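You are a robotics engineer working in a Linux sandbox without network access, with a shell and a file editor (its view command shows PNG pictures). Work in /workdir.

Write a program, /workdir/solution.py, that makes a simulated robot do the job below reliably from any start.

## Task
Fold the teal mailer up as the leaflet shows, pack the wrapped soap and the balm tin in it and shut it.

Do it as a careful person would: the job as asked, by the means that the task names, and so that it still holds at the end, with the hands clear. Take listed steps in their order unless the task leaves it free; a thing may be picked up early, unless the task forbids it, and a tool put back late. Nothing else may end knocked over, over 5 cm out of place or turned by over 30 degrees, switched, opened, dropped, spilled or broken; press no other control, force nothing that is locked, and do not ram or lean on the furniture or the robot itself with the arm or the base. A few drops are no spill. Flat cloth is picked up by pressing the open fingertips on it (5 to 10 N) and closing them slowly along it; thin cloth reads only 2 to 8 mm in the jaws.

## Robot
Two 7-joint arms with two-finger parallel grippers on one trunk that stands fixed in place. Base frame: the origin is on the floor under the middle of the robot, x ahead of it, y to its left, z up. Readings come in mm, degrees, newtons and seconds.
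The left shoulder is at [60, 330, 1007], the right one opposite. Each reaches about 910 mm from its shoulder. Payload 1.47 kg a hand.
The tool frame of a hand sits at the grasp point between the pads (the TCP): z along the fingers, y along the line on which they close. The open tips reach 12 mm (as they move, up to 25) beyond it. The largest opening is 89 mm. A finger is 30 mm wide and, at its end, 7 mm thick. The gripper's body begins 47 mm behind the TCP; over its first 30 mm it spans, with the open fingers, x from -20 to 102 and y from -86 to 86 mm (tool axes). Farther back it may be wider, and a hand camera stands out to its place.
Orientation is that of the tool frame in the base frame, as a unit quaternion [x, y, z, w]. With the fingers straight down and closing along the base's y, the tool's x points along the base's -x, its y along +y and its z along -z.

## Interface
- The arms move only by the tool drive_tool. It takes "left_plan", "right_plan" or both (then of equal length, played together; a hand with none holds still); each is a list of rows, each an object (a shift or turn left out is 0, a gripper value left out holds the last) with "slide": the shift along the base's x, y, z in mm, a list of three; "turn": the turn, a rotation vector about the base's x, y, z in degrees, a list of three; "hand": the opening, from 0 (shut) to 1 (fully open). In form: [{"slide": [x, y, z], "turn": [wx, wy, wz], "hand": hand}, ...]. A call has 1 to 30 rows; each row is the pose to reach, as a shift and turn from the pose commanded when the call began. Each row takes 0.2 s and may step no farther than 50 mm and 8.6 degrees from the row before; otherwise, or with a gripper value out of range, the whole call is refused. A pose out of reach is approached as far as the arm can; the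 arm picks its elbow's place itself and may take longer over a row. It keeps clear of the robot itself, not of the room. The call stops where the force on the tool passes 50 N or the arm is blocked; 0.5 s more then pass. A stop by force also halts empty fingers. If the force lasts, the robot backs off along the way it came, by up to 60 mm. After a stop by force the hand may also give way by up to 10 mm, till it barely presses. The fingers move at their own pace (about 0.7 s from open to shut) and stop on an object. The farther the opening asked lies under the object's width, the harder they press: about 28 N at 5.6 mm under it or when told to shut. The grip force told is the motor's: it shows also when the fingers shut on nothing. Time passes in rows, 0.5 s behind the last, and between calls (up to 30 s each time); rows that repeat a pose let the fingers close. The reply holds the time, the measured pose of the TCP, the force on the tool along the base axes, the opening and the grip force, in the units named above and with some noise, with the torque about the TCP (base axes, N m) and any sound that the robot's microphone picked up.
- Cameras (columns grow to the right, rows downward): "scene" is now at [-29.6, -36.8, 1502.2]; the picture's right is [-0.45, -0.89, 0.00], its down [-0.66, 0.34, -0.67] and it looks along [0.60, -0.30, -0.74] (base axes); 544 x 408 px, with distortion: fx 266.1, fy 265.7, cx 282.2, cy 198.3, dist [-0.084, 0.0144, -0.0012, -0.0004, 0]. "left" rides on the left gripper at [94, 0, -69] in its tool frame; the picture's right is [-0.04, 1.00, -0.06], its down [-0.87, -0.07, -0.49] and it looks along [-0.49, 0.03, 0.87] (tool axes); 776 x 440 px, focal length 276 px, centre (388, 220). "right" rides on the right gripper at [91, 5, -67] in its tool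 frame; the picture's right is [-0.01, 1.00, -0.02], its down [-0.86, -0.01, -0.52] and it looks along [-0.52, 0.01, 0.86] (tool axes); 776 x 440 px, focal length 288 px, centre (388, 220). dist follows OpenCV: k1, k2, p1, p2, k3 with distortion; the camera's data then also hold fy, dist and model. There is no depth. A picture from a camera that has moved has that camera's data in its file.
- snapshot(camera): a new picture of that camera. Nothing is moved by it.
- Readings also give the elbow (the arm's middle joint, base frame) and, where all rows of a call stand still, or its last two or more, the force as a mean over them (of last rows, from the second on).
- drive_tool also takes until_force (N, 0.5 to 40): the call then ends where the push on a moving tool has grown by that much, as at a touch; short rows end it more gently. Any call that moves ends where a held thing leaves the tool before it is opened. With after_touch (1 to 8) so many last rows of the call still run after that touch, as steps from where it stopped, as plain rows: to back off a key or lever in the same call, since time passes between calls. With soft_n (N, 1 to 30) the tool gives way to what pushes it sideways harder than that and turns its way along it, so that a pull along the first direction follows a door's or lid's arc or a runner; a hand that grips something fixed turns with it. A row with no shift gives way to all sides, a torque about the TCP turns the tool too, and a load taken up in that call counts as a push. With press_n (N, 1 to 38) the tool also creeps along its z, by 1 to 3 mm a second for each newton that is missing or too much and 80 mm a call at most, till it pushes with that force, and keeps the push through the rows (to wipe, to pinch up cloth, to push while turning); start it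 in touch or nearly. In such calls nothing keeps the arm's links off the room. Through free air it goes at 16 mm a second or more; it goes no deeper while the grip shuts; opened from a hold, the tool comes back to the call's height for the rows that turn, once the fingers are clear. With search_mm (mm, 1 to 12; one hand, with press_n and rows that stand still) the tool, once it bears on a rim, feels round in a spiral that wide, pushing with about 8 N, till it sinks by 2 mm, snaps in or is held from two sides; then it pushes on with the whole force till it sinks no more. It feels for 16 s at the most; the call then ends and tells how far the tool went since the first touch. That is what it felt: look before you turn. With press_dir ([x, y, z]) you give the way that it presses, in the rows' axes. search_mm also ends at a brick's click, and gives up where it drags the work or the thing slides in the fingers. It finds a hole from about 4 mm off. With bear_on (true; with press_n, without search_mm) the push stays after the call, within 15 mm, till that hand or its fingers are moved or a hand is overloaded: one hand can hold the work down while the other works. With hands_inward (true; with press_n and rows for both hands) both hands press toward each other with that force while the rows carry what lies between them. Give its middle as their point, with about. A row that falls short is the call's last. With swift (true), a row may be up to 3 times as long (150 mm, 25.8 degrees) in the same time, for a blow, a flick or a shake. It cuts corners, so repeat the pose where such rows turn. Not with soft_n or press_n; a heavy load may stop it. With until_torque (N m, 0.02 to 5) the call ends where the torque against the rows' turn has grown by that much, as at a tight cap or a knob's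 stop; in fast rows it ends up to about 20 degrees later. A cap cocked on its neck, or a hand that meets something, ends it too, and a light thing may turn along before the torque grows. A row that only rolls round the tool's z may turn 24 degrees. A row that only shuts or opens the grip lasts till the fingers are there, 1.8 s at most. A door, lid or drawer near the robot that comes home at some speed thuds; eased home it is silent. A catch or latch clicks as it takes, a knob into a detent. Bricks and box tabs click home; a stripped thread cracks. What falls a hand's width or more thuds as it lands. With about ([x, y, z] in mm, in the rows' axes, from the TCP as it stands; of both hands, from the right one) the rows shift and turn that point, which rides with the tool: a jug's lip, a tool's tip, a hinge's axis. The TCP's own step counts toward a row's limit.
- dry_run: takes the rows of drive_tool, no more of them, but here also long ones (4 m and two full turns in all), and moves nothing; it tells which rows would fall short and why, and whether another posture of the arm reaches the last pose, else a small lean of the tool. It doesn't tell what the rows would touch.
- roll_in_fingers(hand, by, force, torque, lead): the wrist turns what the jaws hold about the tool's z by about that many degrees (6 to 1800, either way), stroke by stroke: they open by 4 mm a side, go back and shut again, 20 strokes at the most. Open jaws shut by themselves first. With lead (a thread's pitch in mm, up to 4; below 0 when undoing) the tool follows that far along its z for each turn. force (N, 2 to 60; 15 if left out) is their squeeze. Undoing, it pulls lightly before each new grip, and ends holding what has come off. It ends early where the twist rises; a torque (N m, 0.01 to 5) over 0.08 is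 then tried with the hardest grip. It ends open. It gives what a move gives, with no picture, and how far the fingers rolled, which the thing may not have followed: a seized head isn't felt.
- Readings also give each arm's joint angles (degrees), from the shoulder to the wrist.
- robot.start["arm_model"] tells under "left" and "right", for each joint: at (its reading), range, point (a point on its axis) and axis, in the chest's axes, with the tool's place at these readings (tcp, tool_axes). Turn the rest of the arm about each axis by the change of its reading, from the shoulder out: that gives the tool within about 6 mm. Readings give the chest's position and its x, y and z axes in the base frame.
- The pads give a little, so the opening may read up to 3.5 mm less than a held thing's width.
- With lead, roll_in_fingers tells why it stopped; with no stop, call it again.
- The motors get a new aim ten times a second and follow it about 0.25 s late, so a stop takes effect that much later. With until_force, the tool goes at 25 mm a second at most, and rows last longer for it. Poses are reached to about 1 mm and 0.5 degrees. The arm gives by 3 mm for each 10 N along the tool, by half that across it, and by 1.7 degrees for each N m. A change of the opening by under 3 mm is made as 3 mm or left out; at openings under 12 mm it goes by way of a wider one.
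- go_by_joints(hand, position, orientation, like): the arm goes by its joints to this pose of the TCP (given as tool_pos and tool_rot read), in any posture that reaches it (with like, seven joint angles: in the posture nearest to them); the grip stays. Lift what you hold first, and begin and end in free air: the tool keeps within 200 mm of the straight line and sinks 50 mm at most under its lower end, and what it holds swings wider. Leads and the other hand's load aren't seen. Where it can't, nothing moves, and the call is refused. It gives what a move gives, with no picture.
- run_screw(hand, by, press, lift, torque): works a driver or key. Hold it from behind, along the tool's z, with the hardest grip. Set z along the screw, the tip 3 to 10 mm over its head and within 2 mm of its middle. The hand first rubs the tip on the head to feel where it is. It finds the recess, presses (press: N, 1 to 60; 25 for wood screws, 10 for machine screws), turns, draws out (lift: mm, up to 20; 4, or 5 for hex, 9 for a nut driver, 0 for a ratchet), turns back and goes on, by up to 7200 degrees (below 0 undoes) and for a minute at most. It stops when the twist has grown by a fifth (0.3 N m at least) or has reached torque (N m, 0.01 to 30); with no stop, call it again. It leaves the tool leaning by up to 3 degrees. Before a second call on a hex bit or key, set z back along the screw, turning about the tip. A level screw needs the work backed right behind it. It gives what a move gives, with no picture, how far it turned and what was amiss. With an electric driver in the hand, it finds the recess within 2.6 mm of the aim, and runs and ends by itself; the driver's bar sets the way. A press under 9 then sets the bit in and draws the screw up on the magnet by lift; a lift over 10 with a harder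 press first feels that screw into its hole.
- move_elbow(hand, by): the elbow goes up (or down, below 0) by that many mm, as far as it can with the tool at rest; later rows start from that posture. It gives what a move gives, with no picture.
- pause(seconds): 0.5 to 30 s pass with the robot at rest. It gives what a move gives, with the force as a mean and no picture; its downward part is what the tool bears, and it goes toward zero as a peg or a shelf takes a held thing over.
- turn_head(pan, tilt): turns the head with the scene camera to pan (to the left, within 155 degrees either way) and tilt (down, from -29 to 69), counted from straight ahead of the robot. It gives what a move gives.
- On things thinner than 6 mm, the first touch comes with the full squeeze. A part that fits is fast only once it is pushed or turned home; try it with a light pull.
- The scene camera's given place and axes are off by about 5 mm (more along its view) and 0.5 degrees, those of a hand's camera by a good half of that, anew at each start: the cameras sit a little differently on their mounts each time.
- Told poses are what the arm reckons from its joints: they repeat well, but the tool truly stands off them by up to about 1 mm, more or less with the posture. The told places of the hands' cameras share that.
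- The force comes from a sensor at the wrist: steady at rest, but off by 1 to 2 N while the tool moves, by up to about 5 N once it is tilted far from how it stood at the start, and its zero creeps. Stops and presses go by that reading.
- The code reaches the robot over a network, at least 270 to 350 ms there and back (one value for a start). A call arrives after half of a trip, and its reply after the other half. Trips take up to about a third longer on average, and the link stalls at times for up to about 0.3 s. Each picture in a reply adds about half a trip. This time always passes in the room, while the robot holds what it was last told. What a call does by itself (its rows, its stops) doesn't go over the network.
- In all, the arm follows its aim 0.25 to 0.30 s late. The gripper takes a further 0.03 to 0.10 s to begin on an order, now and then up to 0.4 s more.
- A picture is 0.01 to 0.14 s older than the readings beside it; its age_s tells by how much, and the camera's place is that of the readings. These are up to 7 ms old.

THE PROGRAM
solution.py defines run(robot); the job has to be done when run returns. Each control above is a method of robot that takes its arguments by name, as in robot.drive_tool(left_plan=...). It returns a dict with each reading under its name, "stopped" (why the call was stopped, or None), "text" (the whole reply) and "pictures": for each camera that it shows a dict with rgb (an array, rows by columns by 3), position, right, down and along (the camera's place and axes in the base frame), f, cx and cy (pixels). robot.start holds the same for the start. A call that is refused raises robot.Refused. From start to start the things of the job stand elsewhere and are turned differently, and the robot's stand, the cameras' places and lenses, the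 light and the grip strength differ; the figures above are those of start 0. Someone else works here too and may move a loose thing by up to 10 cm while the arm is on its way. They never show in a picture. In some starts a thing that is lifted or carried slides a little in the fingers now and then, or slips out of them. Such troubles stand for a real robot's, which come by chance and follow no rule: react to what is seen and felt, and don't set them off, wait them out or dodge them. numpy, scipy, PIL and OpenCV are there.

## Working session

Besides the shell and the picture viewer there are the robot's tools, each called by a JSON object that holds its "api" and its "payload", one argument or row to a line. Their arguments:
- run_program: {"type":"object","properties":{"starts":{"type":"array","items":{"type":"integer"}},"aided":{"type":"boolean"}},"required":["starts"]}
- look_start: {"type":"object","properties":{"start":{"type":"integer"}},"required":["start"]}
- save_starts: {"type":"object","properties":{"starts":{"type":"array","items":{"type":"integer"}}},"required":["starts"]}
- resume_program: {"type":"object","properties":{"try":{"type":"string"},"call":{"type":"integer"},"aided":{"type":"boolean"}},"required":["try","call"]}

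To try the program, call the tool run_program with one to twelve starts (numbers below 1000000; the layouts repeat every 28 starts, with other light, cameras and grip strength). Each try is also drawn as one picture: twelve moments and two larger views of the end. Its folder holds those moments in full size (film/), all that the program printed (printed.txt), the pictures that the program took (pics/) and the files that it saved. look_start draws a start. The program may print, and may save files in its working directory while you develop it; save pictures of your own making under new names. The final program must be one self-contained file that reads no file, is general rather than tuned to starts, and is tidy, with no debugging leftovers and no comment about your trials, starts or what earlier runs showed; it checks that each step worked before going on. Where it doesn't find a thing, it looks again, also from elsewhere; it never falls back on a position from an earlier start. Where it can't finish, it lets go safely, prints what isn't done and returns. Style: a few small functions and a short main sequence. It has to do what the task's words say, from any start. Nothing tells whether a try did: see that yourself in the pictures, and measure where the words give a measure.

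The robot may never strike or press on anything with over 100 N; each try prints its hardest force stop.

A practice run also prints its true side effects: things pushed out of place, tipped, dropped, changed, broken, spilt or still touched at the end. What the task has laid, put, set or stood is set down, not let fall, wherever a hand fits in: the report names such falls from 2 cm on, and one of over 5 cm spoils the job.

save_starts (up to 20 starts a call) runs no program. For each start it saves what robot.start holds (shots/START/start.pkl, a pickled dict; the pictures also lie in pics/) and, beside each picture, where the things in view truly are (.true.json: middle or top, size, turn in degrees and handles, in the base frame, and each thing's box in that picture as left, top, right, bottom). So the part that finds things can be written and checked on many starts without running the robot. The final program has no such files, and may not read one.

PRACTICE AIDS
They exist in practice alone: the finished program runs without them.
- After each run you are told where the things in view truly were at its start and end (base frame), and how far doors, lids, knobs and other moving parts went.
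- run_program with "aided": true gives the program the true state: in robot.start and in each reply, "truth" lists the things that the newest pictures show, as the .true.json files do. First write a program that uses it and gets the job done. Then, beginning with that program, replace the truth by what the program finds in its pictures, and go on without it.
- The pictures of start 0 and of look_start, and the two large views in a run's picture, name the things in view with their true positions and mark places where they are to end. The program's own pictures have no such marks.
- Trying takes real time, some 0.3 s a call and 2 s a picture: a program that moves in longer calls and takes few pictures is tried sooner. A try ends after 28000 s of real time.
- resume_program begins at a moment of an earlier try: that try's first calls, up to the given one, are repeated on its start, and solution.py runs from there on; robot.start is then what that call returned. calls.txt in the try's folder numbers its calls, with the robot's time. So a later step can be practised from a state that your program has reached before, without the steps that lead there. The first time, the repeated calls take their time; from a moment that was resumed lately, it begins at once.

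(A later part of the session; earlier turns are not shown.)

View /tmp/v.png

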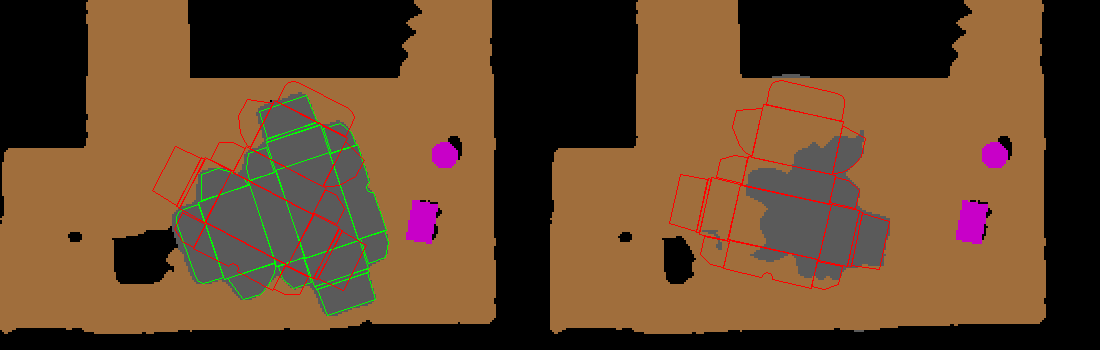

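```bash
cd /workdir && wc -l dev/f*.py dev/steps.py && cat dev/f1_card.py dev/f2_sight.py
```

```text
  147 dev/f1_card.py
  212 dev/f2_sight.py
  155 dev/f3_table.py
  243 dev/f4_arms.py
  396 dev/f5_fold.py
   46 dev/f7_run.py
   88 dev/f9_debug.py
  207 dev/steps.py
 1494 total
"""Folds the teal mailer, packs the soap and the balm tin in it and shuts it.

Lengths are in mm, angles in degrees. The mailer's own frame has its origin on the table under the
middle of the floor panel, X along the long side, Y towards the lid and z up. A side, or the hand
that works on it, is RIGHT (+1) or LEFT (-1); moves are written for the right one and mirrored.
"""
import itertools
import re
from collections import namedtuple
from functools import partial

import cv2
import numpy as np
from scipy import ndimage, sparse
from scipy.sparse.csgraph import dijkstra
from scipy.spatial import cKDTree
from scipy.spatial.transform import Rotation

RIGHT, LEFT = 1, -1
HAND = {RIGHT: 'right', LEFT: 'left'}


class Failed(Exception):
    """A step could not be done."""


def cos(angle):
    return np.cos(np.radians(angle))


def sin(angle):
    return np.sin(np.radians(angle))


def heading(vectors):
    return np.degrees(np.arctan2(vectors[..., 1], vectors[..., 0]))


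def wrapped(angle, near=0, period=360):
    return near + (angle - near + period / 2) % period - period / 2


def turn(x, y, z):
    """The matrix of a rotation vector."""
    return cv2.Rodrigues(np.radians([x, y, z]))[0]


def unit(vectors):
    return vectors / (np.linalg.norm(vectors, axis=-1, keepdims=True) + 1e-9)


def grid(xs, ys, z):
    """A table of points at one height: x runs down its rows, y along them."""
    return np.stack(np.meshgrid(xs, ys, [z], indexing='ij'), -1)[:, :, 0].astype(float)


# ---------------------------------------------------------------- the card

THICK = 3.0
HALF_LENGTH, HALF_WIDTH, WALL, LID, TUCK = 93.0, 56.5, 58.8, 108.7, 53.0


def mirrored(half):
    return half + [(-x, y) for x, y in half[::-1]]


def die_cut():
    """For each panel: its parent, the way out from its crease, the crease's place and its outline."""
    panels = {
        'floor': (None, (0, 1), 0, mirrored([(93, -56.5), (93, 56.5)])),
        'front': ('floor', (0, -1), 56.5, mirrored([(4, -104.5), (9, -108.5), (11, -114.7), (90, -114.7), (90, -56.5)])),
        'back': ('floor', (0, 1), 56.5, mirrored([(90, 56.5), (90, 115.3)])),
        'lid': ('back', (0, 1), 115.3, mirrored([(82, 115.3), (82, 224)])),
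        'tuck': ('lid', (0, 1), 224, mirrored([(77, 224), (77, 257), (74.3, 267), (67, 274.3), (57, 277)])),
    }
    for side in HAND:
        for name, parent, crease, outline in [
            ('front ear', 'front', 90, [(90, -60), (141.5, -60), (141.5, -97), (116, -111.5), (90, -112)]),
            ('back ear', 'back', 90, [(90, 60), (141.5, 60), (141.5, 97), (116, 111.5), (90, 112)]),
            ('outer', 'floor', 93, [(93, -57.5), (151.5, -57.5), (151.5, 57.5), (93, 57.5)]),
            ('top', ('outer', side), 151.5, [(151.5, -55), (158.5, -55), (158.5, 55), (151.5, 55)]),
            ('inner', ('top', side), 158.5, [(158.5, -53), (215, -50), (215, 50), (158.5, 53)]),
            ('wing', 'lid', 82, [(82, 118), (89, 118.7), (99, 123), (111, 133), (121, 146), (132, 164), (132, 200), (82, 216)]),
        ]:
            panels[name, side] = (parent, (side, 0), crease, [(side * x, y) for x, y in outline])
    return panels


PANELS = die_cut()


def panel_chart():
    """A picture of the flat card, two cells to the mm, that holds the number of each panel."""
    chart = np.full((1200, 1200), 255, np.uint8)
    for number, (*_, outline) in enumerate(PANELS.values()):
        cv2.fillPoly(chart, [np.round((np.array(outline) + 300) * 2).astype(np.int32)], number)
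    return chart


CHART = panel_chart()


def panel_at(points):
    cells = np.clip((points[..., :2] + 300) * 2 + 0.5, 0, 1199).astype(int)
    return CHART[cells[..., 1], cells[..., 0]]


def rim_samples(spacing=4):
    """Points along the outlines of the panels: the panel, the place, and the way out of the panel."""
    numbers, points, outward = [], [], []
    for number, (*_, outline) in enumerate(PANELS.values()):
        corners = np.c_[outline, np.zeros(len(outline))]
        for a, b in zip(corners, np.roll(corners, -1, 0)):
            out = unit(np.cross(b - a, (0, 0, 1)))
            out *= -1 if panel_at((a + b) / 2 + 1.5 * out) == number else 1
            count = max(1, round(np.linalg.norm(b - a) / spacing))
            numbers += [number] * count
            points += [a + (b - a) * (i + 0.5) / count for i in range(count)]
            outward += [out] * count
    return np.array(numbers), np.array(points), np.array(outward)


def face_samples(spacing=16):
    """Points spread over the faces of the panels: the panel and the place."""
    line = np.arange(-280, 281, spacing)
    points = grid(line, line, THICK / 2).reshape(-1, 3)
    points = points[panel_at(points) < len(PANELS)]
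    return panel_at(points), points


RIM, FACE = rim_samples(), face_samples()


def panel_frames(state):
    """The turns and shifts that take each panel from the flat card to its place in the room."""
    frames = {None: (turn(0, 0, state['yaw']), np.array([state['x'], state['y'], state['z']]))}
    for name, (parent, (out_x, out_y), crease, _) in PANELS.items():
        angle = state.get(name, 0)
        fold = turn(angle * out_y, -angle * out_x, 0)
        hinge = np.array([out_x * crease, out_y * crease, THICK / 2])
        rotation, shift = frames[parent]
        frames[name] = rotation @ fold, shift + rotation @ (hinge - fold @ hinge)
    return [np.array([frames[name][part] for name in PANELS]) for part in (0, 1)]


def placed(frames, numbers, points):
    return np.einsum('nij,nj->ni', frames[0][numbers], points) + frames[1][numbers]


# ---------------------------------------------------------------- seeing the mailer

class View:
    """One picture, sorted into teal card and table top, with the data of its camera."""

    def __init__(self, camera, picture):
        self.camera, self.picture = camera, picture
        self.rgb = cv2.GaussianBlur(picture['rgb'].astype(np.float32), (0, 0), 0.8) + 4
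        red, green, blue = cv2.split(self.rgb)
        self.hue = np.log(np.dstack([green / red, blue / red]))
        teal = (self.hue[..., 0] > 0.3) & (green > 22)
        wood = (self.hue[..., 0] < 0.05) & (self.hue[..., 1] < -0.22) & (red > 35)
        self.wood_hue = np.median(self.hue[wood], 0) if wood.any() else np.zeros(2, np.float32)
        tealness = green - red * np.exp(self.wood_hue[0])
        self.layers = np.dstack([teal, wood, tealness]).astype(np.float32)

    def frame(self, state):
        """The turn and shift from the room to the camera, corrected for how it sits on its mount."""
        error = [state[self.camera, i] for i in range(6)]
        rotation = turn(*error[3:]) @ np.array([self.picture[axis] for axis in ('right', 'down', 'along')])
        return rotation, error[:3] - rotation @ self.picture['position']

    def panels(self, state):
        """The frames of the panels as the camera has them."""
        rotation, shift = self.frame(state)
        turns, shifts = panel_frames(state)
        return rotation @ turns, shifts @ rotation.T + shift

    def sample(self, image, points):
        """What an image of this view holds at a table of points given in the camera's frame."""
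        depth = np.maximum(points[..., 2], 1e-3)
        x, y = np.clip(points[..., 0] / depth, -3, 3), np.clip(points[..., 1] / depth, -3, 3)
        k1, k2, p1, p2, k3 = self.picture.get('dist', [0] * 5)
        r2 = np.minimum(x * x + y * y, 2.5)
        gain = 1 + r2 * (k1 + r2 * (k2 + r2 * k3))
        column = (x * gain + 2 * p1 * x * y + p2 * (r2 + 2 * x * x)) * self.picture['f']
        row = (y * gain + 2 * p2 * x * y + p1 * (r2 + 2 * y * y)) * self.picture.get('fy', self.picture['f'])
        return cv2.remap(image, np.float32(column + self.picture['cx'] - 0.5),
                         np.float32(row + self.picture['cy'] - 0.5), cv2.INTER_LINEAR)

    def at(self, image, state, points):
        """The same for points given in the room's frame."""
        rotation, shift = self.frame(state)
        return self.sample(image, points @ rotation.T + shift)

    def votes(self):
        """A fan of rays over the picture, with +1 for each that shows card and -1 for table."""
        rays = grid(np.arange(-1.4, 1.4, 0.012), np.arange(-0.8, 0.8, 0.012), 1)
        teal, wood, _ = cv2.split(self.sample(self.layers, rays))
        return rays[teal + wood > 0.5], (teal - wood)[teal + wood > 0.5]


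def near_faces(frames):
    """The camera's place in each panel's frame, and the height of the face that it sees."""
    eyes = -np.einsum('nji,nj->ni', *frames)
    return eyes, THICK * (eyes[:, 2] > THICK / 2)


def hits_card(frames, rays):
    """Which of these rays from the camera meet the card."""
    hit = np.zeros(len(rays), bool)
    for number, (rotation, eye, face) in enumerate(zip(frames[0], *near_faces(frames))):
        ways = rays @ rotation
        reach = (face - eye[2]) / (ways[:, 2] + 1e-9)
        hit |= (reach > 0) & (panel_at(eye + reach[:, None] * ways) == number)
    return hit


def silhouette(view, frames):
    """The rim points that the camera sees against the table, with a step of one pixel outwards."""
    numbers, flat, outward = RIM
    flat = flat + np.outer(near_faces(frames)[1][numbers], (0, 0, 1))
    points = placed(frames, numbers, flat)
    out = placed(frames, numbers, flat + outward) - points
    across = unit(np.cross(points, np.cross(out, frames[0][numbers][:, :, 2])))
    steps = across * (np.sign((across * out).sum(1)) * points[:, 2] / view.picture['f'])[:, None]
    keep = points[:, 2] > 25
    for beyond in (1, 4):
        keep &= ~hits_card(frames, points + beyond * unit(steps))
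    return numbers[keep], flat[keep], points[keep], steps[keep]


def match_rim(view, state, reach):
    """Pairs points of the expected silhouette with the teal-to-wood edge found within reach (mm)."""
    numbers, flat, points, steps = silhouette(view, view.panels(state))
    if not len(points):
        return numbers, flat, points, steps
    strides = steps * np.maximum(1, reach / 10 / np.linalg.norm(steps, axis=1))[:, None]
    offsets = np.arange(-13, 14)
    teal, wood, tealness = cv2.split(view.sample(view.layers, points[:, None] + offsets[:, None] * strides[:, None]))
    fall = tealness[:, :-2] - tealness[:, 2:]
    distance = np.abs(offsets[3:-3]) * np.linalg.norm(strides, axis=1)[:, None]
    near = (distance <= reach) | (np.abs(offsets[3:-3]) <= 2)
    score = fall[:, 2:-2] * (teal[:, :-6] > 0.5) * (wood[:, 6:] > 0.5) * near / (1 + distance / reach)
    rows, best = np.arange(len(points)), score.argmax(1)
    weights = np.maximum(np.stack([fall[rows, best + i] for i in range(5)], 1), 1e-6) ** 2
    edges = points + (offsets[best + 3] + weights @ np.arange(-2, 3) / weights.sum(1))[:, None] * strides
    found = score[rows, best] > 0
    return numbers[found], flat[found], edges[found], steps[found]


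class Mailer:
    """What is known of the mailer's place and folds and of the cameras' errors, as a Kalman filter."""

    def __init__(self):
        doubts = {'x': 100, 'y': 100, 'z': 15, 'yaw': 30, **{name: 0.01 for name in PANELS if name != 'floor'}}
        for camera, size in (('scene', 1), ('left', 0.6), ('right', 0.6)):
            doubts.update({(camera, i): size * (5 if i < 3 else 0.5) for i in range(6)})
        self.names = list(doubts)
        self.state = dict.fromkeys(self.names, 0.0)
        self.state['z'] = 740.0
        self.spread = np.diag(np.square(list(doubts.values())))

    def __getitem__(self, name):
        return self.state[name]

    @property
    def origin(self):
        return np.array([self['x'], self['y'], self['z']])

    def local(self, points):
        """Points of the room in the mailer's frame."""
        return (points - self.origin) @ turn(0, 0, self['yaw'])

    def doubt(self, name):
        index = self.names.index(name)
        return np.sqrt(self.spread[index, index])

    def expect(self, name, value, doubt):
        """Replaces what is known of one quantity."""
        index = self.names.index(name)
        self.state[name] = value
        self.spread[index, :] = self.spread[:, index] = 0
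        self.spread[index, index] = doubt ** 2

    def measure(self, name, value, doubt):
        """Takes in a direct measurement of one quantity."""
        index = self.names.index(name)
        gain = self.spread[index] / (self.spread[index, index] + doubt ** 2)
        self.state = dict(zip(self.names, list(self.state.values()) + gain * (value - self[name])))
        self.spread = self.spread - np.outer(gain, self.spread[index])

    def misses(self, view, pairs, state):
        """How far the rim lies from the edges found for it, in units of their noise."""
        numbers, flat, edges, steps = pairs
        points = placed(view.panels(state), numbers, flat)
        across = unit(steps - unit(edges) * (steps * unit(edges)).sum(1)[:, None])
        return (points * across).sum(1) / np.hypot(0.5, 0.4 * np.linalg.norm(steps, axis=1))

    def fit(self, views, reaches=(24, 24, 12, 12, 6, 6, 3, 3, 3)):
        """Fits the model's silhouette to the views, and tells whether it matches them."""
        prior, information = np.array(list(self.state.values())), np.linalg.inv(self.spread)
        free = [index for index, name in enumerate(self.names) if self.doubt(name) > 0.02]
        for reach in reaches:
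            values = np.array(list(self.state.values()))
            normal, pull = information.copy(), information @ (prior - values)
            for view in views:
                pairs = match_rim(view, self.state, reach)
                misses = self.misses(view, pairs, self.state)
                slopes = np.zeros((len(misses), len(values)))
                for index in free:
                    nudged = {**self.state, self.names[index]: values[index] + 0.01}
                    slopes[:, index] = (self.misses(view, pairs, nudged) - misses) / 0.01
                weights = 0.15 / (1 + (misses / (0.6 * reach)) ** 2) ** 2
                normal += slopes.T @ (weights[:, None] * slopes)
                pull -= slopes.T @ (weights * misses)
            self.state = dict(zip(self.names, values + np.linalg.solve(normal, pull)))
        self.spread = np.linalg.inv(normal)
        return self.conflict(views) < 0.35

    def conflict(self, views):
        """The share of the silhouette that has table just inside it or card just outside it."""
        right = wrong = 0
        for view in views:
            frames = view.panels(self.state)
            *_, points, steps = silhouette(view, frames)
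            if len(points):
                steps = unit(steps) * np.maximum(4, 2 * np.linalg.norm(steps, axis=1))[:, None]
                inside, outside = view.sample(view.layers, np.stack([points - steps, points + steps])) > 0.5
                right += (inside[:, 0] & outside[:, 1]).sum()
                wrong += (inside[:, 1] & hits_card(frames, points - 2 * steps)
                          | outside[:, 0] & ~hits_card(frames, points + 2 * steps)).sum()
        return (wrong + 10) / (right + wrong + 10)

    def cover(self, views, yaw, shifts):
        """For each shift of the model, how much of its faces is seen as teal rather than as table."""
        points = placed(panel_frames({**self.state, 'yaw': yaw}), *FACE) + shifts[:, None]
        return sum(view.at(view.layers, self.state, points).mean(1) @ (1, -2, 0) for view in views)

    def search(self, views, yaws):
        """Tries the model all over the table and leaves it where it covers most teal."""
        spots = grid(np.arange(200, 900, 16), np.arange(-700, 500, 16), self['z'])
        seen = sum(view.at(view.layers, self.state, spots) for view in views)
        shifts = spots[seen[..., 0] > seen[..., 1]] - self.origin
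        if not len(shifts):
            return
        covers = np.array([self.cover(views, yaw, shifts) for yaw in yaws])
        yaw, spot = np.unravel_index(covers.argmax(), covers.shape)
        for name, value in zip(('x', 'y', 'yaw'), (*(self.origin + shifts[spot])[:2], yaws[yaw])):
            self.expect(name, value, 20)

    def gauge(self, views, name, angles):
        """Takes for one crease the angle that explains the views best; the first, if they don't tell."""
        scores = np.zeros(len(angles))
        for view in views:
            rays, votes = view.votes()
            for i, angle in enumerate(angles):
                scores[i] += votes[hits_card(view.panels({**self.state, name: angle}), rays)].sum()
        scores[0] += 8
        self.expect(name, angles[scores.argmax()], 8)
```

```bash
cd /workdir && cat dev/f3_table.py dev/f4_arms.py
```

```text
# ---------------------------------------------------------------- the table and the goods

SOAP, TIN = 'wrapped soap', 'balm tin'
GOODS_HEIGHT = 19
Item = namedtuple('Item', 'centre heading width length')


def label_mask(view, name):
    """The soap is known by its purple band, the tin by its teal lid."""
    green, blue = cv2.split(view.hue)
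    if name == SOAP:
        return np.float32((blue - 2 * green > 0.42) & (blue - green > 0.1))
    return np.float32((green > 0.2) & (view.rgb[..., 1] > 30))


def find_labels(view, mailer, name, height):
    """The blobs in one view that have the colour, size and shape of an item's label."""
    spots = grid(np.arange(150, 1000, 2), np.arange(-800, 600, 2), height)
    mask = np.uint8(view.at(label_mask(view, name), mailer.state, spots) > 0.5)
    mask = cv2.morphologyEx(mask, cv2.MORPH_CLOSE, np.ones((3, 3)))
    for outline in cv2.findContours(mask, cv2.RETR_LIST, cv2.CHAIN_APPROX_NONE)[0]:
        if not 30 < len(outline) < 300 or cv2.contourArea(outline, True) > 0:
            continue
        hull = cv2.convexHull(np.float32(spots[outline[:, 0, 1], outline[:, 0, 0], :2]))
        centre, sides, angle = cv2.minAreaRect(hull)
        short, long = min(sides) + 2, max(sides) + 2
        if name == SOAP and 62 < long < 92 and 10 < short < 28:
            yield Item(np.r_[centre, height], angle + 90 * (sides[1] > sides[0]), 0.65 * long, long)
        elif name == TIN and 40 < long < 60 and short > 0.85 * long and cv2.contourArea(hull) < 0.87 * np.prod(sides):
            yield Item(np.r_[centre, height], None, long + 6, long + 6)


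class Table:
    """A map of the table top: where it is bare, where its edges run, and where the goods lie."""

    CELL = 4

    def __init__(self):
        self.spots = grid(np.arange(0, 1100, self.CELL), np.arange(-850, 750, self.CELL), 0)
        self.wood, self.bare = np.zeros((2, *self.spots.shape[:2]), bool)
        self.goods = {}

    def survey(self, views, mailer):
        """Adds the wood that these views of the flat card show, and finds the front and right edge."""
        spots = self.spots + (0, 0, mailer['z'])
        card = panel_at(mailer.local(spots)) < len(PANELS)
        apart = ndimage.distance_transform_edt(~card) * self.CELL
        for view in views:
            hue = cv2.GaussianBlur(view.at(view.hue, mailer.state, spots), (0, 0), 1)
            red = view.at(view.rgb, mailer.state, spots)[..., 0]
            around = (view.at(view.layers, mailer.state, spots)[..., 1] > 0.5) & (apart > 12) & (apart < 45)
            if around.sum() > 300:
                wood = np.median(hue[around], 0)
                alike = np.linalg.norm(hue - wood, axis=-1) < np.linalg.norm(wood) / 3
                self.wood |= ndimage.binary_opening(alike & (red > 0.55 * np.median(red[around])), iterations=2)
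        self.bare |= self.wood | (apart < 10)
        patches = ndimage.label(self.bare)[0]
        top = self.spots[self.wood & (patches == np.median(patches[card]))][::3]
        lean = min(np.arange(-44, 45, 0.5), key=lambda a: -((top - top.mean(0)) @ turn(0, 0, a)).min(0).sum())
        self.axes = turn(0, 0, lean)
        self.corner = (top @ self.axes).min(0)

    def inside(self, points):
        """How far points lie behind the front edge, and how far from the wall along the right edge."""
        return np.moveaxis(points @ self.axes - self.corner, -1, 0)[:2]

    def near_goods(self, margin):
        near = np.zeros_like(self.bare)
        for item in self.goods.values():
            along, across, _ = np.abs((self.spots - item.centre) @ turn(0, 0, item.heading or 0)).transpose(2, 0, 1)
            if item.heading is None:
                along = across = np.hypot(along, across)
            near |= (along < item.length / 2 + margin) & (across < item.width / 2 + margin)
        return near

    def spot_goods(self, views, mailer, height):
        """Notes the goods that lie on the table in these views, and returns their names."""
        seen = {}
        for view, name in itertools.product(views, (SOAP, TIN)):
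            for item in find_labels(view, mailer, name, height + GOODS_HEIGHT):
                apart = np.linalg.norm((self.spots - item.centre)[..., :2], axis=-1)
                distance = np.linalg.norm(item.centre - view.picture['position'])
                on_wood = self.bare[(apart > 50) & (apart < 80)].mean() > 0.55
                if on_wood and distance < seen.get(name, np.inf):
                    self.goods[name], seen[name] = item, distance
        return set(seen)


PIVOT = np.array([0, 48, 0])


def facing_yaw(points, shoulders):
    """The yaw at which a mailer at these points has its front midway between the two arms."""
    return (heading(points - shoulders[RIGHT]) + heading(points - shoulders[LEFT])) / 2 - 90


def slide_costs(table, shoulders, yaw):
    """For each place of the flat card's pivot: the cost of passing through it, and of folding there."""
    spots = table.spots[::2, ::2]
    behind_edge, from_wall = table.inside(spots)
    goods = table.near_goods(8)[::2, ::2]
    fixed = ndimage.binary_opening(~table.bare & ~table.near_goods(20), iterations=2)[::2, ::2]
    fixed = ndimage.binary_dilation(fixed & (behind_edge > 25) | (from_wall < 0))
    edge = behind_edge < 10
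    line = np.arange(-44, 45) * 2 * table.CELL
    around = grid(line, line, 0) @ turn(0, 0, yaw) + PIVOT

    def under(cost, zone):
        return cv2.filter2D(np.float32(cost), -1, np.float32(zone), borderType=cv2.BORDER_REPLICATE).clip(0)

    def zone(side, x0, x1, y0, y1):
        return (side * around[..., 0] > x0) & (side * around[..., 0] < x1) & (around[..., 1] > y0) & (around[..., 1] < y1)

    close = ndimage.binary_dilation(fixed | goods, iterations=2)
    passing = under(10 * fixed + 2 * goods + 0.1 * close + 0.01 * edge, panel_at(around) < len(PANELS))
    passing += under(edge, zone(RIGHT, -80, 80, -45, 110))
    centres = spots - turn(0, 0, yaw) @ PIVOT
    folding = 6 * passing + 0.5 * (yaw - facing_yaw(centres, shoulders)) ** 2
    for side, shoulder in shoulders.items():
        reach = np.linalg.norm((centres - shoulder)[..., :2], axis=-1)
        far_reach = np.linalg.norm((centres + turn(0, 0, yaw) @ (side * 104, 232, 0) - shoulder)[..., :2], axis=-1)
        fingers = zone(side, 80, 128, 210, 255) | zone(-side, 0, 45, -140, -115)
        leading = 20 * under(fixed | goods | edge, fingers) + 5 * under(fixed, zone(side, 100, 325, -120, 110))
        folding += 0.1 * ((460 - reach).clip(0) ** 2 + (reach - 690).clip(0) ** 2)
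        folding += (leading_side(centres) == side) * (leading + 0.2 * (far_reach - 670).clip(0) ** 2)
    return passing + 1, folding


def leading_side(centres):
    """The hand that does the work at the far end of the card."""
    return np.where(centres[..., 1] < 0, RIGHT, LEFT)


def plan_slide(table, mailer, shoulders):
    """The cheapest way for the flat card to a good place to fold it, as rows of x, y and yaw."""
    aim = facing_yaw(mailer.origin, shoulders) - mailer['yaw']
    turns = np.arange(min(aim, 0) // 4 - 4, max(aim, 0) // 4 + 6)
    yaws = mailer['yaw'] + 4 * turns
    window = np.s_[30:100, 45:150]
    passing, folding = np.stack([[cost[window] for cost in slide_costs(table, shoulders, yaw)] for yaw in yaws], 1)
    spots = table.spots[::2, ::2][window]
    nodes = np.arange(passing.size).reshape(passing.shape)
    links = np.hstack([[np.delete(nodes, end, axis).ravel() for end in (0, -1)] for axis in range(3)])
    graph = sparse.coo_matrix((passing.ravel()[links].mean(0), links), shape=(nodes.size, nodes.size))
    pivot = mailer.origin + turn(0, 0, mailer['yaw']) @ PIVOT
    first = nodes[turns == 0].ravel()[np.linalg.norm(spots - pivot, axis=-1).argmin()]
    costs, before = dijkstra(graph, directed=False, indices=first, return_predecessors=True)
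    way = [np.argmin(costs + folding.ravel())]
    while way[0] != first:
        way.insert(0, before[way[0]])
    layers, rows, columns = np.unravel_index(way, nodes.shape)
    pivots = spots[rows, columns] + pivot - spots[rows[0], columns[0]]
    return np.array([(*(spot - turn(0, 0, yaw) @ PIVOT)[:2], yaw) for spot, yaw in zip(pivots, yaws[layers])])


# ---------------------------------------------------------------- the arms
# A hand's pose is seven numbers: the point between the fingertips (x, y, z), the heading of the
# side that carries the camera, the lean of the hand towards x and towards y, and the opening.

WIDEST = 88.8
OUTWARD, BACKWARD, FORWARD = 0, 90, 270  # where the camera stands, in the mailer's frame
DOWN = [0, 0, -1]


def tip_reach(opening):
    """How far the fingertips reach beyond the TCP."""
    return np.sqrt(55 ** 2 - (opening / 2 - 8.95) ** 2) - 30


def tool_pose(pose):
    axes = turn(-pose[5], pose[4], 0) @ turn(0, 0, pose[3]) @ turn(180, 0, 0)
    return pose[:3] - axes[:, 2] * tip_reach(pose[6]), axes


def raised(pose, by):
    return pose + (0, 0, by, 0, 0, 0, 0)


def opened(pose, opening):
    return np.r_[pose[:6], opening]


class Chain:
    """The joints of one arm."""

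    def __init__(self, start, side):
        model, chest = start['arm_model'][HAND[side]], np.array(start['chest position'])
        self.side, self.rest, self.limits = side, np.array(model['at']), np.array(model['range'])
        self.points, self.axes = chest + model['point'], unit(np.array(model['axis']))
        self.tcp, self.tool_axes = chest + model['tcp'], np.array(model['tool_axes']).T

    def forward(self, joints):
        """The tool's place and axes, and each joint's place and axis."""
        rotation, shift, points, axes = np.eye(3), np.zeros(3), [], []
        for point, axis, angle in zip(self.points, self.axes, joints - self.rest):
            points.append(rotation @ point + shift)
            axes.append(rotation @ axis)
            bend = turn(*axis * angle)
            rotation, shift = rotation @ bend, shift + rotation @ (point - bend @ point)
        return rotation @ self.tcp + shift, rotation @ self.tool_axes, np.array(points), np.array(axes)

    def solve(self, pose):
        """Joint angles for a pose, with the elbow up, and by how much they miss it."""
        place, tool_axes = tool_pose(pose)
        bearing = heading(place - self.points[0])
        joints = np.array([self.side * bearing, 10, 0, 110, 0, 60, self.side * (bearing - pose[3])])
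        for tidying in [0.3] * 30 + [0] * 8:
            tcp, now, points, axes = self.forward(joints)
            miss = np.r_[(place - tcp) / 300, Rotation.from_matrix(tool_axes @ now.T).as_rotvec()]
            slopes = np.vstack([np.cross(axes, tcp - points).T / 300, axes.T])
            change = slopes.T @ np.linalg.solve(slopes @ slopes.T + 1e-3 * np.eye(6), miss)
            twist = np.radians(joints) * (0, 0, 1, 0, 0.3, 0, 0.05)
            change -= tidying * (twist - np.linalg.pinv(slopes) @ slopes @ twist)
            joints = np.clip(joints + np.degrees(change) / max(1, np.abs(change).max() / 0.4),
                             self.limits[:, 0] + (2, 2, 2, 33, 2, 2, 2), self.limits[:, 1] - 2)
        return joints, 300 * np.linalg.norm(miss)


class Hand:
    """One hand: the pose last commanded, what it holds, and its moves."""

    def __init__(self, cell, side):
        self.cell, self.side, self.name = cell, side, HAND[side]
        self.chain = Chain(cell.robot.start, side)
        self.shoulder = self.chain.points[0]
        self.holding = None
        self.pose = np.r_[0, 0, 0, self.bearing(self.read('tool_pos')), 0, 0, self.read('opening')]
        self.sync()

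    def read(self, name):
        return np.array(self.cell.reply[f'{self.name}_{name}'], float)

    def bearing(self, point):
        return heading(point - self.shoulder)

    def reach(self, point):
        return np.linalg.norm((point - self.shoulder)[:2])

    def sync(self, turned=True):
        """Takes the measured pose for the commanded one, as after a stop or a press."""
        if turned:
            axes = Rotation.from_quat(self.read('tool_rot')).as_matrix()
            lean = -unit(axes[:2, 2]) * np.degrees(np.arcsin(np.linalg.norm(axes[:2, 2])))
            camera = wrapped(heading(turn(lean[1], -lean[0], 0) @ axes[:, 0]), self.pose[3])
            self.pose = np.r_[self.pose[:3], camera, lean, self.pose[6]]
        self.pose = self.pose + np.r_[self.read('tool_pos') - tool_pose(self.pose)[0], 0, 0, 0, 0]

    def at(self, x, y, z, camera, lean=(0, 0), opening=0):
        """A pose given in the mailer's frame, as for the right hand."""
        mailer = self.cell.mailer
        axes = turn(0, 0, mailer['yaw']) * (self.side, 1, 1)
        camera = mailer['yaw'] + 90 + self.side * (camera - 90)
        return np.r_[mailer.origin + axes @ (x, y, z), camera, axes[:2, :2] @ lean, opening]

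    def tips(self):
        """Where the fingertips are, in the mailer's frame, as for the right hand."""
        along = Rotation.from_quat(self.read('tool_rot')).apply([0, 0, tip_reach(self.read('opening'))])
        return self.cell.mailer.local(self.read('tool_pos') + along) * (self.side, 1, 1)

    def force(self):
        return self.read('ft_force') @ turn(0, 0, self.cell.mailer['yaw']) * (self.side, 1, 1)

    def go(self, *poses, **options):
        return self.cell.drive({self: poses}, **options)

    def stay(self, rows, **options):
        self.go(*[self.pose] * rows, **options)

    def grip(self, opening):
        self.go(*[opened(self.pose, opening)] * 4)
        return self.read('opening')

    def touch(self, depth, force=3):
        """Goes down gently; tells whether it met something."""
        return self.go(raised(self.pose, -depth), step=1, until_force=force)

    def rise(self, height):
        self.go(raised(self.pose, max(0, self.cell.mailer['z'] + height - self.pose[2])))
        self.sync()

    def travel(self, pose, height):
        """Goes up, over and down to a pose in free air."""
        if self.pose[2] < self.cell.mailer['z'] + height - 5:
            self.rise(height)
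        above = raised(pose, max(0, self.cell.mailer['z'] + height - pose[2]))
        self.go(above, above, pose, pose)
        self.sync()

    def swing(self, pose):
        """Goes to a pose by the joints, which also brings the elbow up; the grip stays."""
        pose = opened(pose, self.pose[6])
        place, axes = tool_pose(pose)
        self.cell.reply = self.cell.robot.go_by_joints(
            hand=self.name, position=place.tolist(), orientation=Rotation.from_matrix(axes).as_quat().tolist(),
            like=self.chain.solve(pose)[0].tolist())
        self.pose = pose
        self.sync()
        if self.cell.reply['stopped']:
            raise Failed(self.cell.reply['stopped'])

    def park(self, camera=None):
        """Goes to wait beside the box, and turns the camera there if asked."""
        pose = self.at(175, -30, 165 - self.cell.lift, camera or 0)
        self.travel(np.r_[pose[:3], self.pose[3], 0, 0, 0], 110 - self.cell.lift)
        if camera is not None:
            self.swing(pose)


def rows_along(paths, step):
    """Cuts the hands' paths into rows short enough for drive_tool."""
    rows = [np.array([hand.pose for hand in paths])]
    for poses in zip(*paths.values()):
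        start, change = rows[-1], np.array(poses) - rows[-1]
        shifts = np.linalg.norm(change[:, :3], axis=1) / step
        turns = (np.abs(change[:, 3]) + np.linalg.norm(change[:, 4:6], axis=1)) / 8
        count = int(np.ceil(max(1, *shifts, *turns)))
        rows += [start + change * (i + 1) / count for i in range(count)]
    return np.array(rows[1:])


def plan_for(hand, poses):
    """The rows of drive_tool that take a hand through these poses."""
    start, start_axes = tool_pose(hand.pose)
    plan = []
    for before, pose in zip([hand.pose, *poses], poses):
        place, axes = tool_pose(pose)
        plan.append({'slide': (place - start).tolist(),
                     'turn': Rotation.from_matrix(axes @ start_axes.T).as_rotvec(degrees=True).tolist()})
        if abs(pose[6] - before[6]) > 1e-6:
            plan[-1]['hand'] = float(np.clip(pose[6] / WIDEST, 0, 1))
    return plan


class Cell:
    """The robot together with what it knows of the table and the mailer."""

    def __init__(self, robot):
        self.robot, self.reply = robot, robot.start
        self.mailer, self.table = Mailer(), Table()
        self.hands = {side: Hand(self, side) for side in HAND}
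        self.shoulders = {side: hand.shoulder for side, hand in self.hands.items()}
        self.lead = RIGHT
        self.lift = 0
        self.clicks = 0

    def drive(self, paths, step=30, **options):
        """Takes one hand or both through lists of poses; tells whether a touch ended the move."""
        rows = rows_along(paths, step)
        while len(rows):
            plans = {f'{hand.name}_plan': plan_for(hand, rows[:30, i]) for i, hand in enumerate(paths)}
            self.reply = self.robot.drive_tool(**plans, **options)
            stopped, text = self.reply['stopped'], self.reply['text']
            self.clicks += sum(line.count('click') for line in text.splitlines() if line.startswith('heard'))
            for hand, pose in zip(paths, rows[:30][-1]):
                hand.pose = pose
                if stopped or 'press_n' in options:
                    hand.sync(turned=False)
            if not stopped:
                rows = rows[30:]
            elif 'left the tool' in stopped and not any(hand.holding for hand in paths):
                rows = rows[min(len(rows) - 1, int(re.search(r'in row (\d+)', text).group(1))):]
                for hand in paths:
                    hand.pose = opened(hand.pose, hand.read('opening'))
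                rows = rows_along(dict(zip(paths, rows.swapaxes(0, 1))), step)
            elif 'until_force' in options and 'left the tool' not in stopped:
                return True
            else:
                raise Failed(stopped)
        return False

    def wait(self, seconds):
        self.reply = self.robot.pause(seconds=seconds)

    def view(self, camera):
        return View(camera, self.robot.snapshot(camera=camera)['pictures'][camera])

    def look(self, *creases):
        """Finds the mailer again. Each crease comes with the angles that it may have by now."""
        mailer = self.mailer
        views = [self.view('scene')] + [self.view(hand.name) for hand in self.hands.values() if hand.holding != 'down']
        for name, angles in creases:
            mailer.expect(name, angles[0], 8)
        for name, angles in creases:
            mailer.gauge(views, name, angles)
        for name in PANELS:
            if name != 'floor' and mailer.doubt(name) > 0.02:
                mailer.expect(name, mailer[name], max(3, mailer.doubt(name)))
        for name, doubt in (('x', 10), ('y', 10), ('yaw', 4)):
            mailer.expect(name, mailer[name], doubt)
        before = dict(mailer.state), mailer.spread.copy()
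        if not mailer.fit(views):
            mailer.state, mailer.spread = before
            mailer.search(views, mailer['yaw'] + np.arange(-48, 49, 12))
            if not mailer.fit(views):
                raise Failed('the mailer is not where or how it should be')
        return views
```

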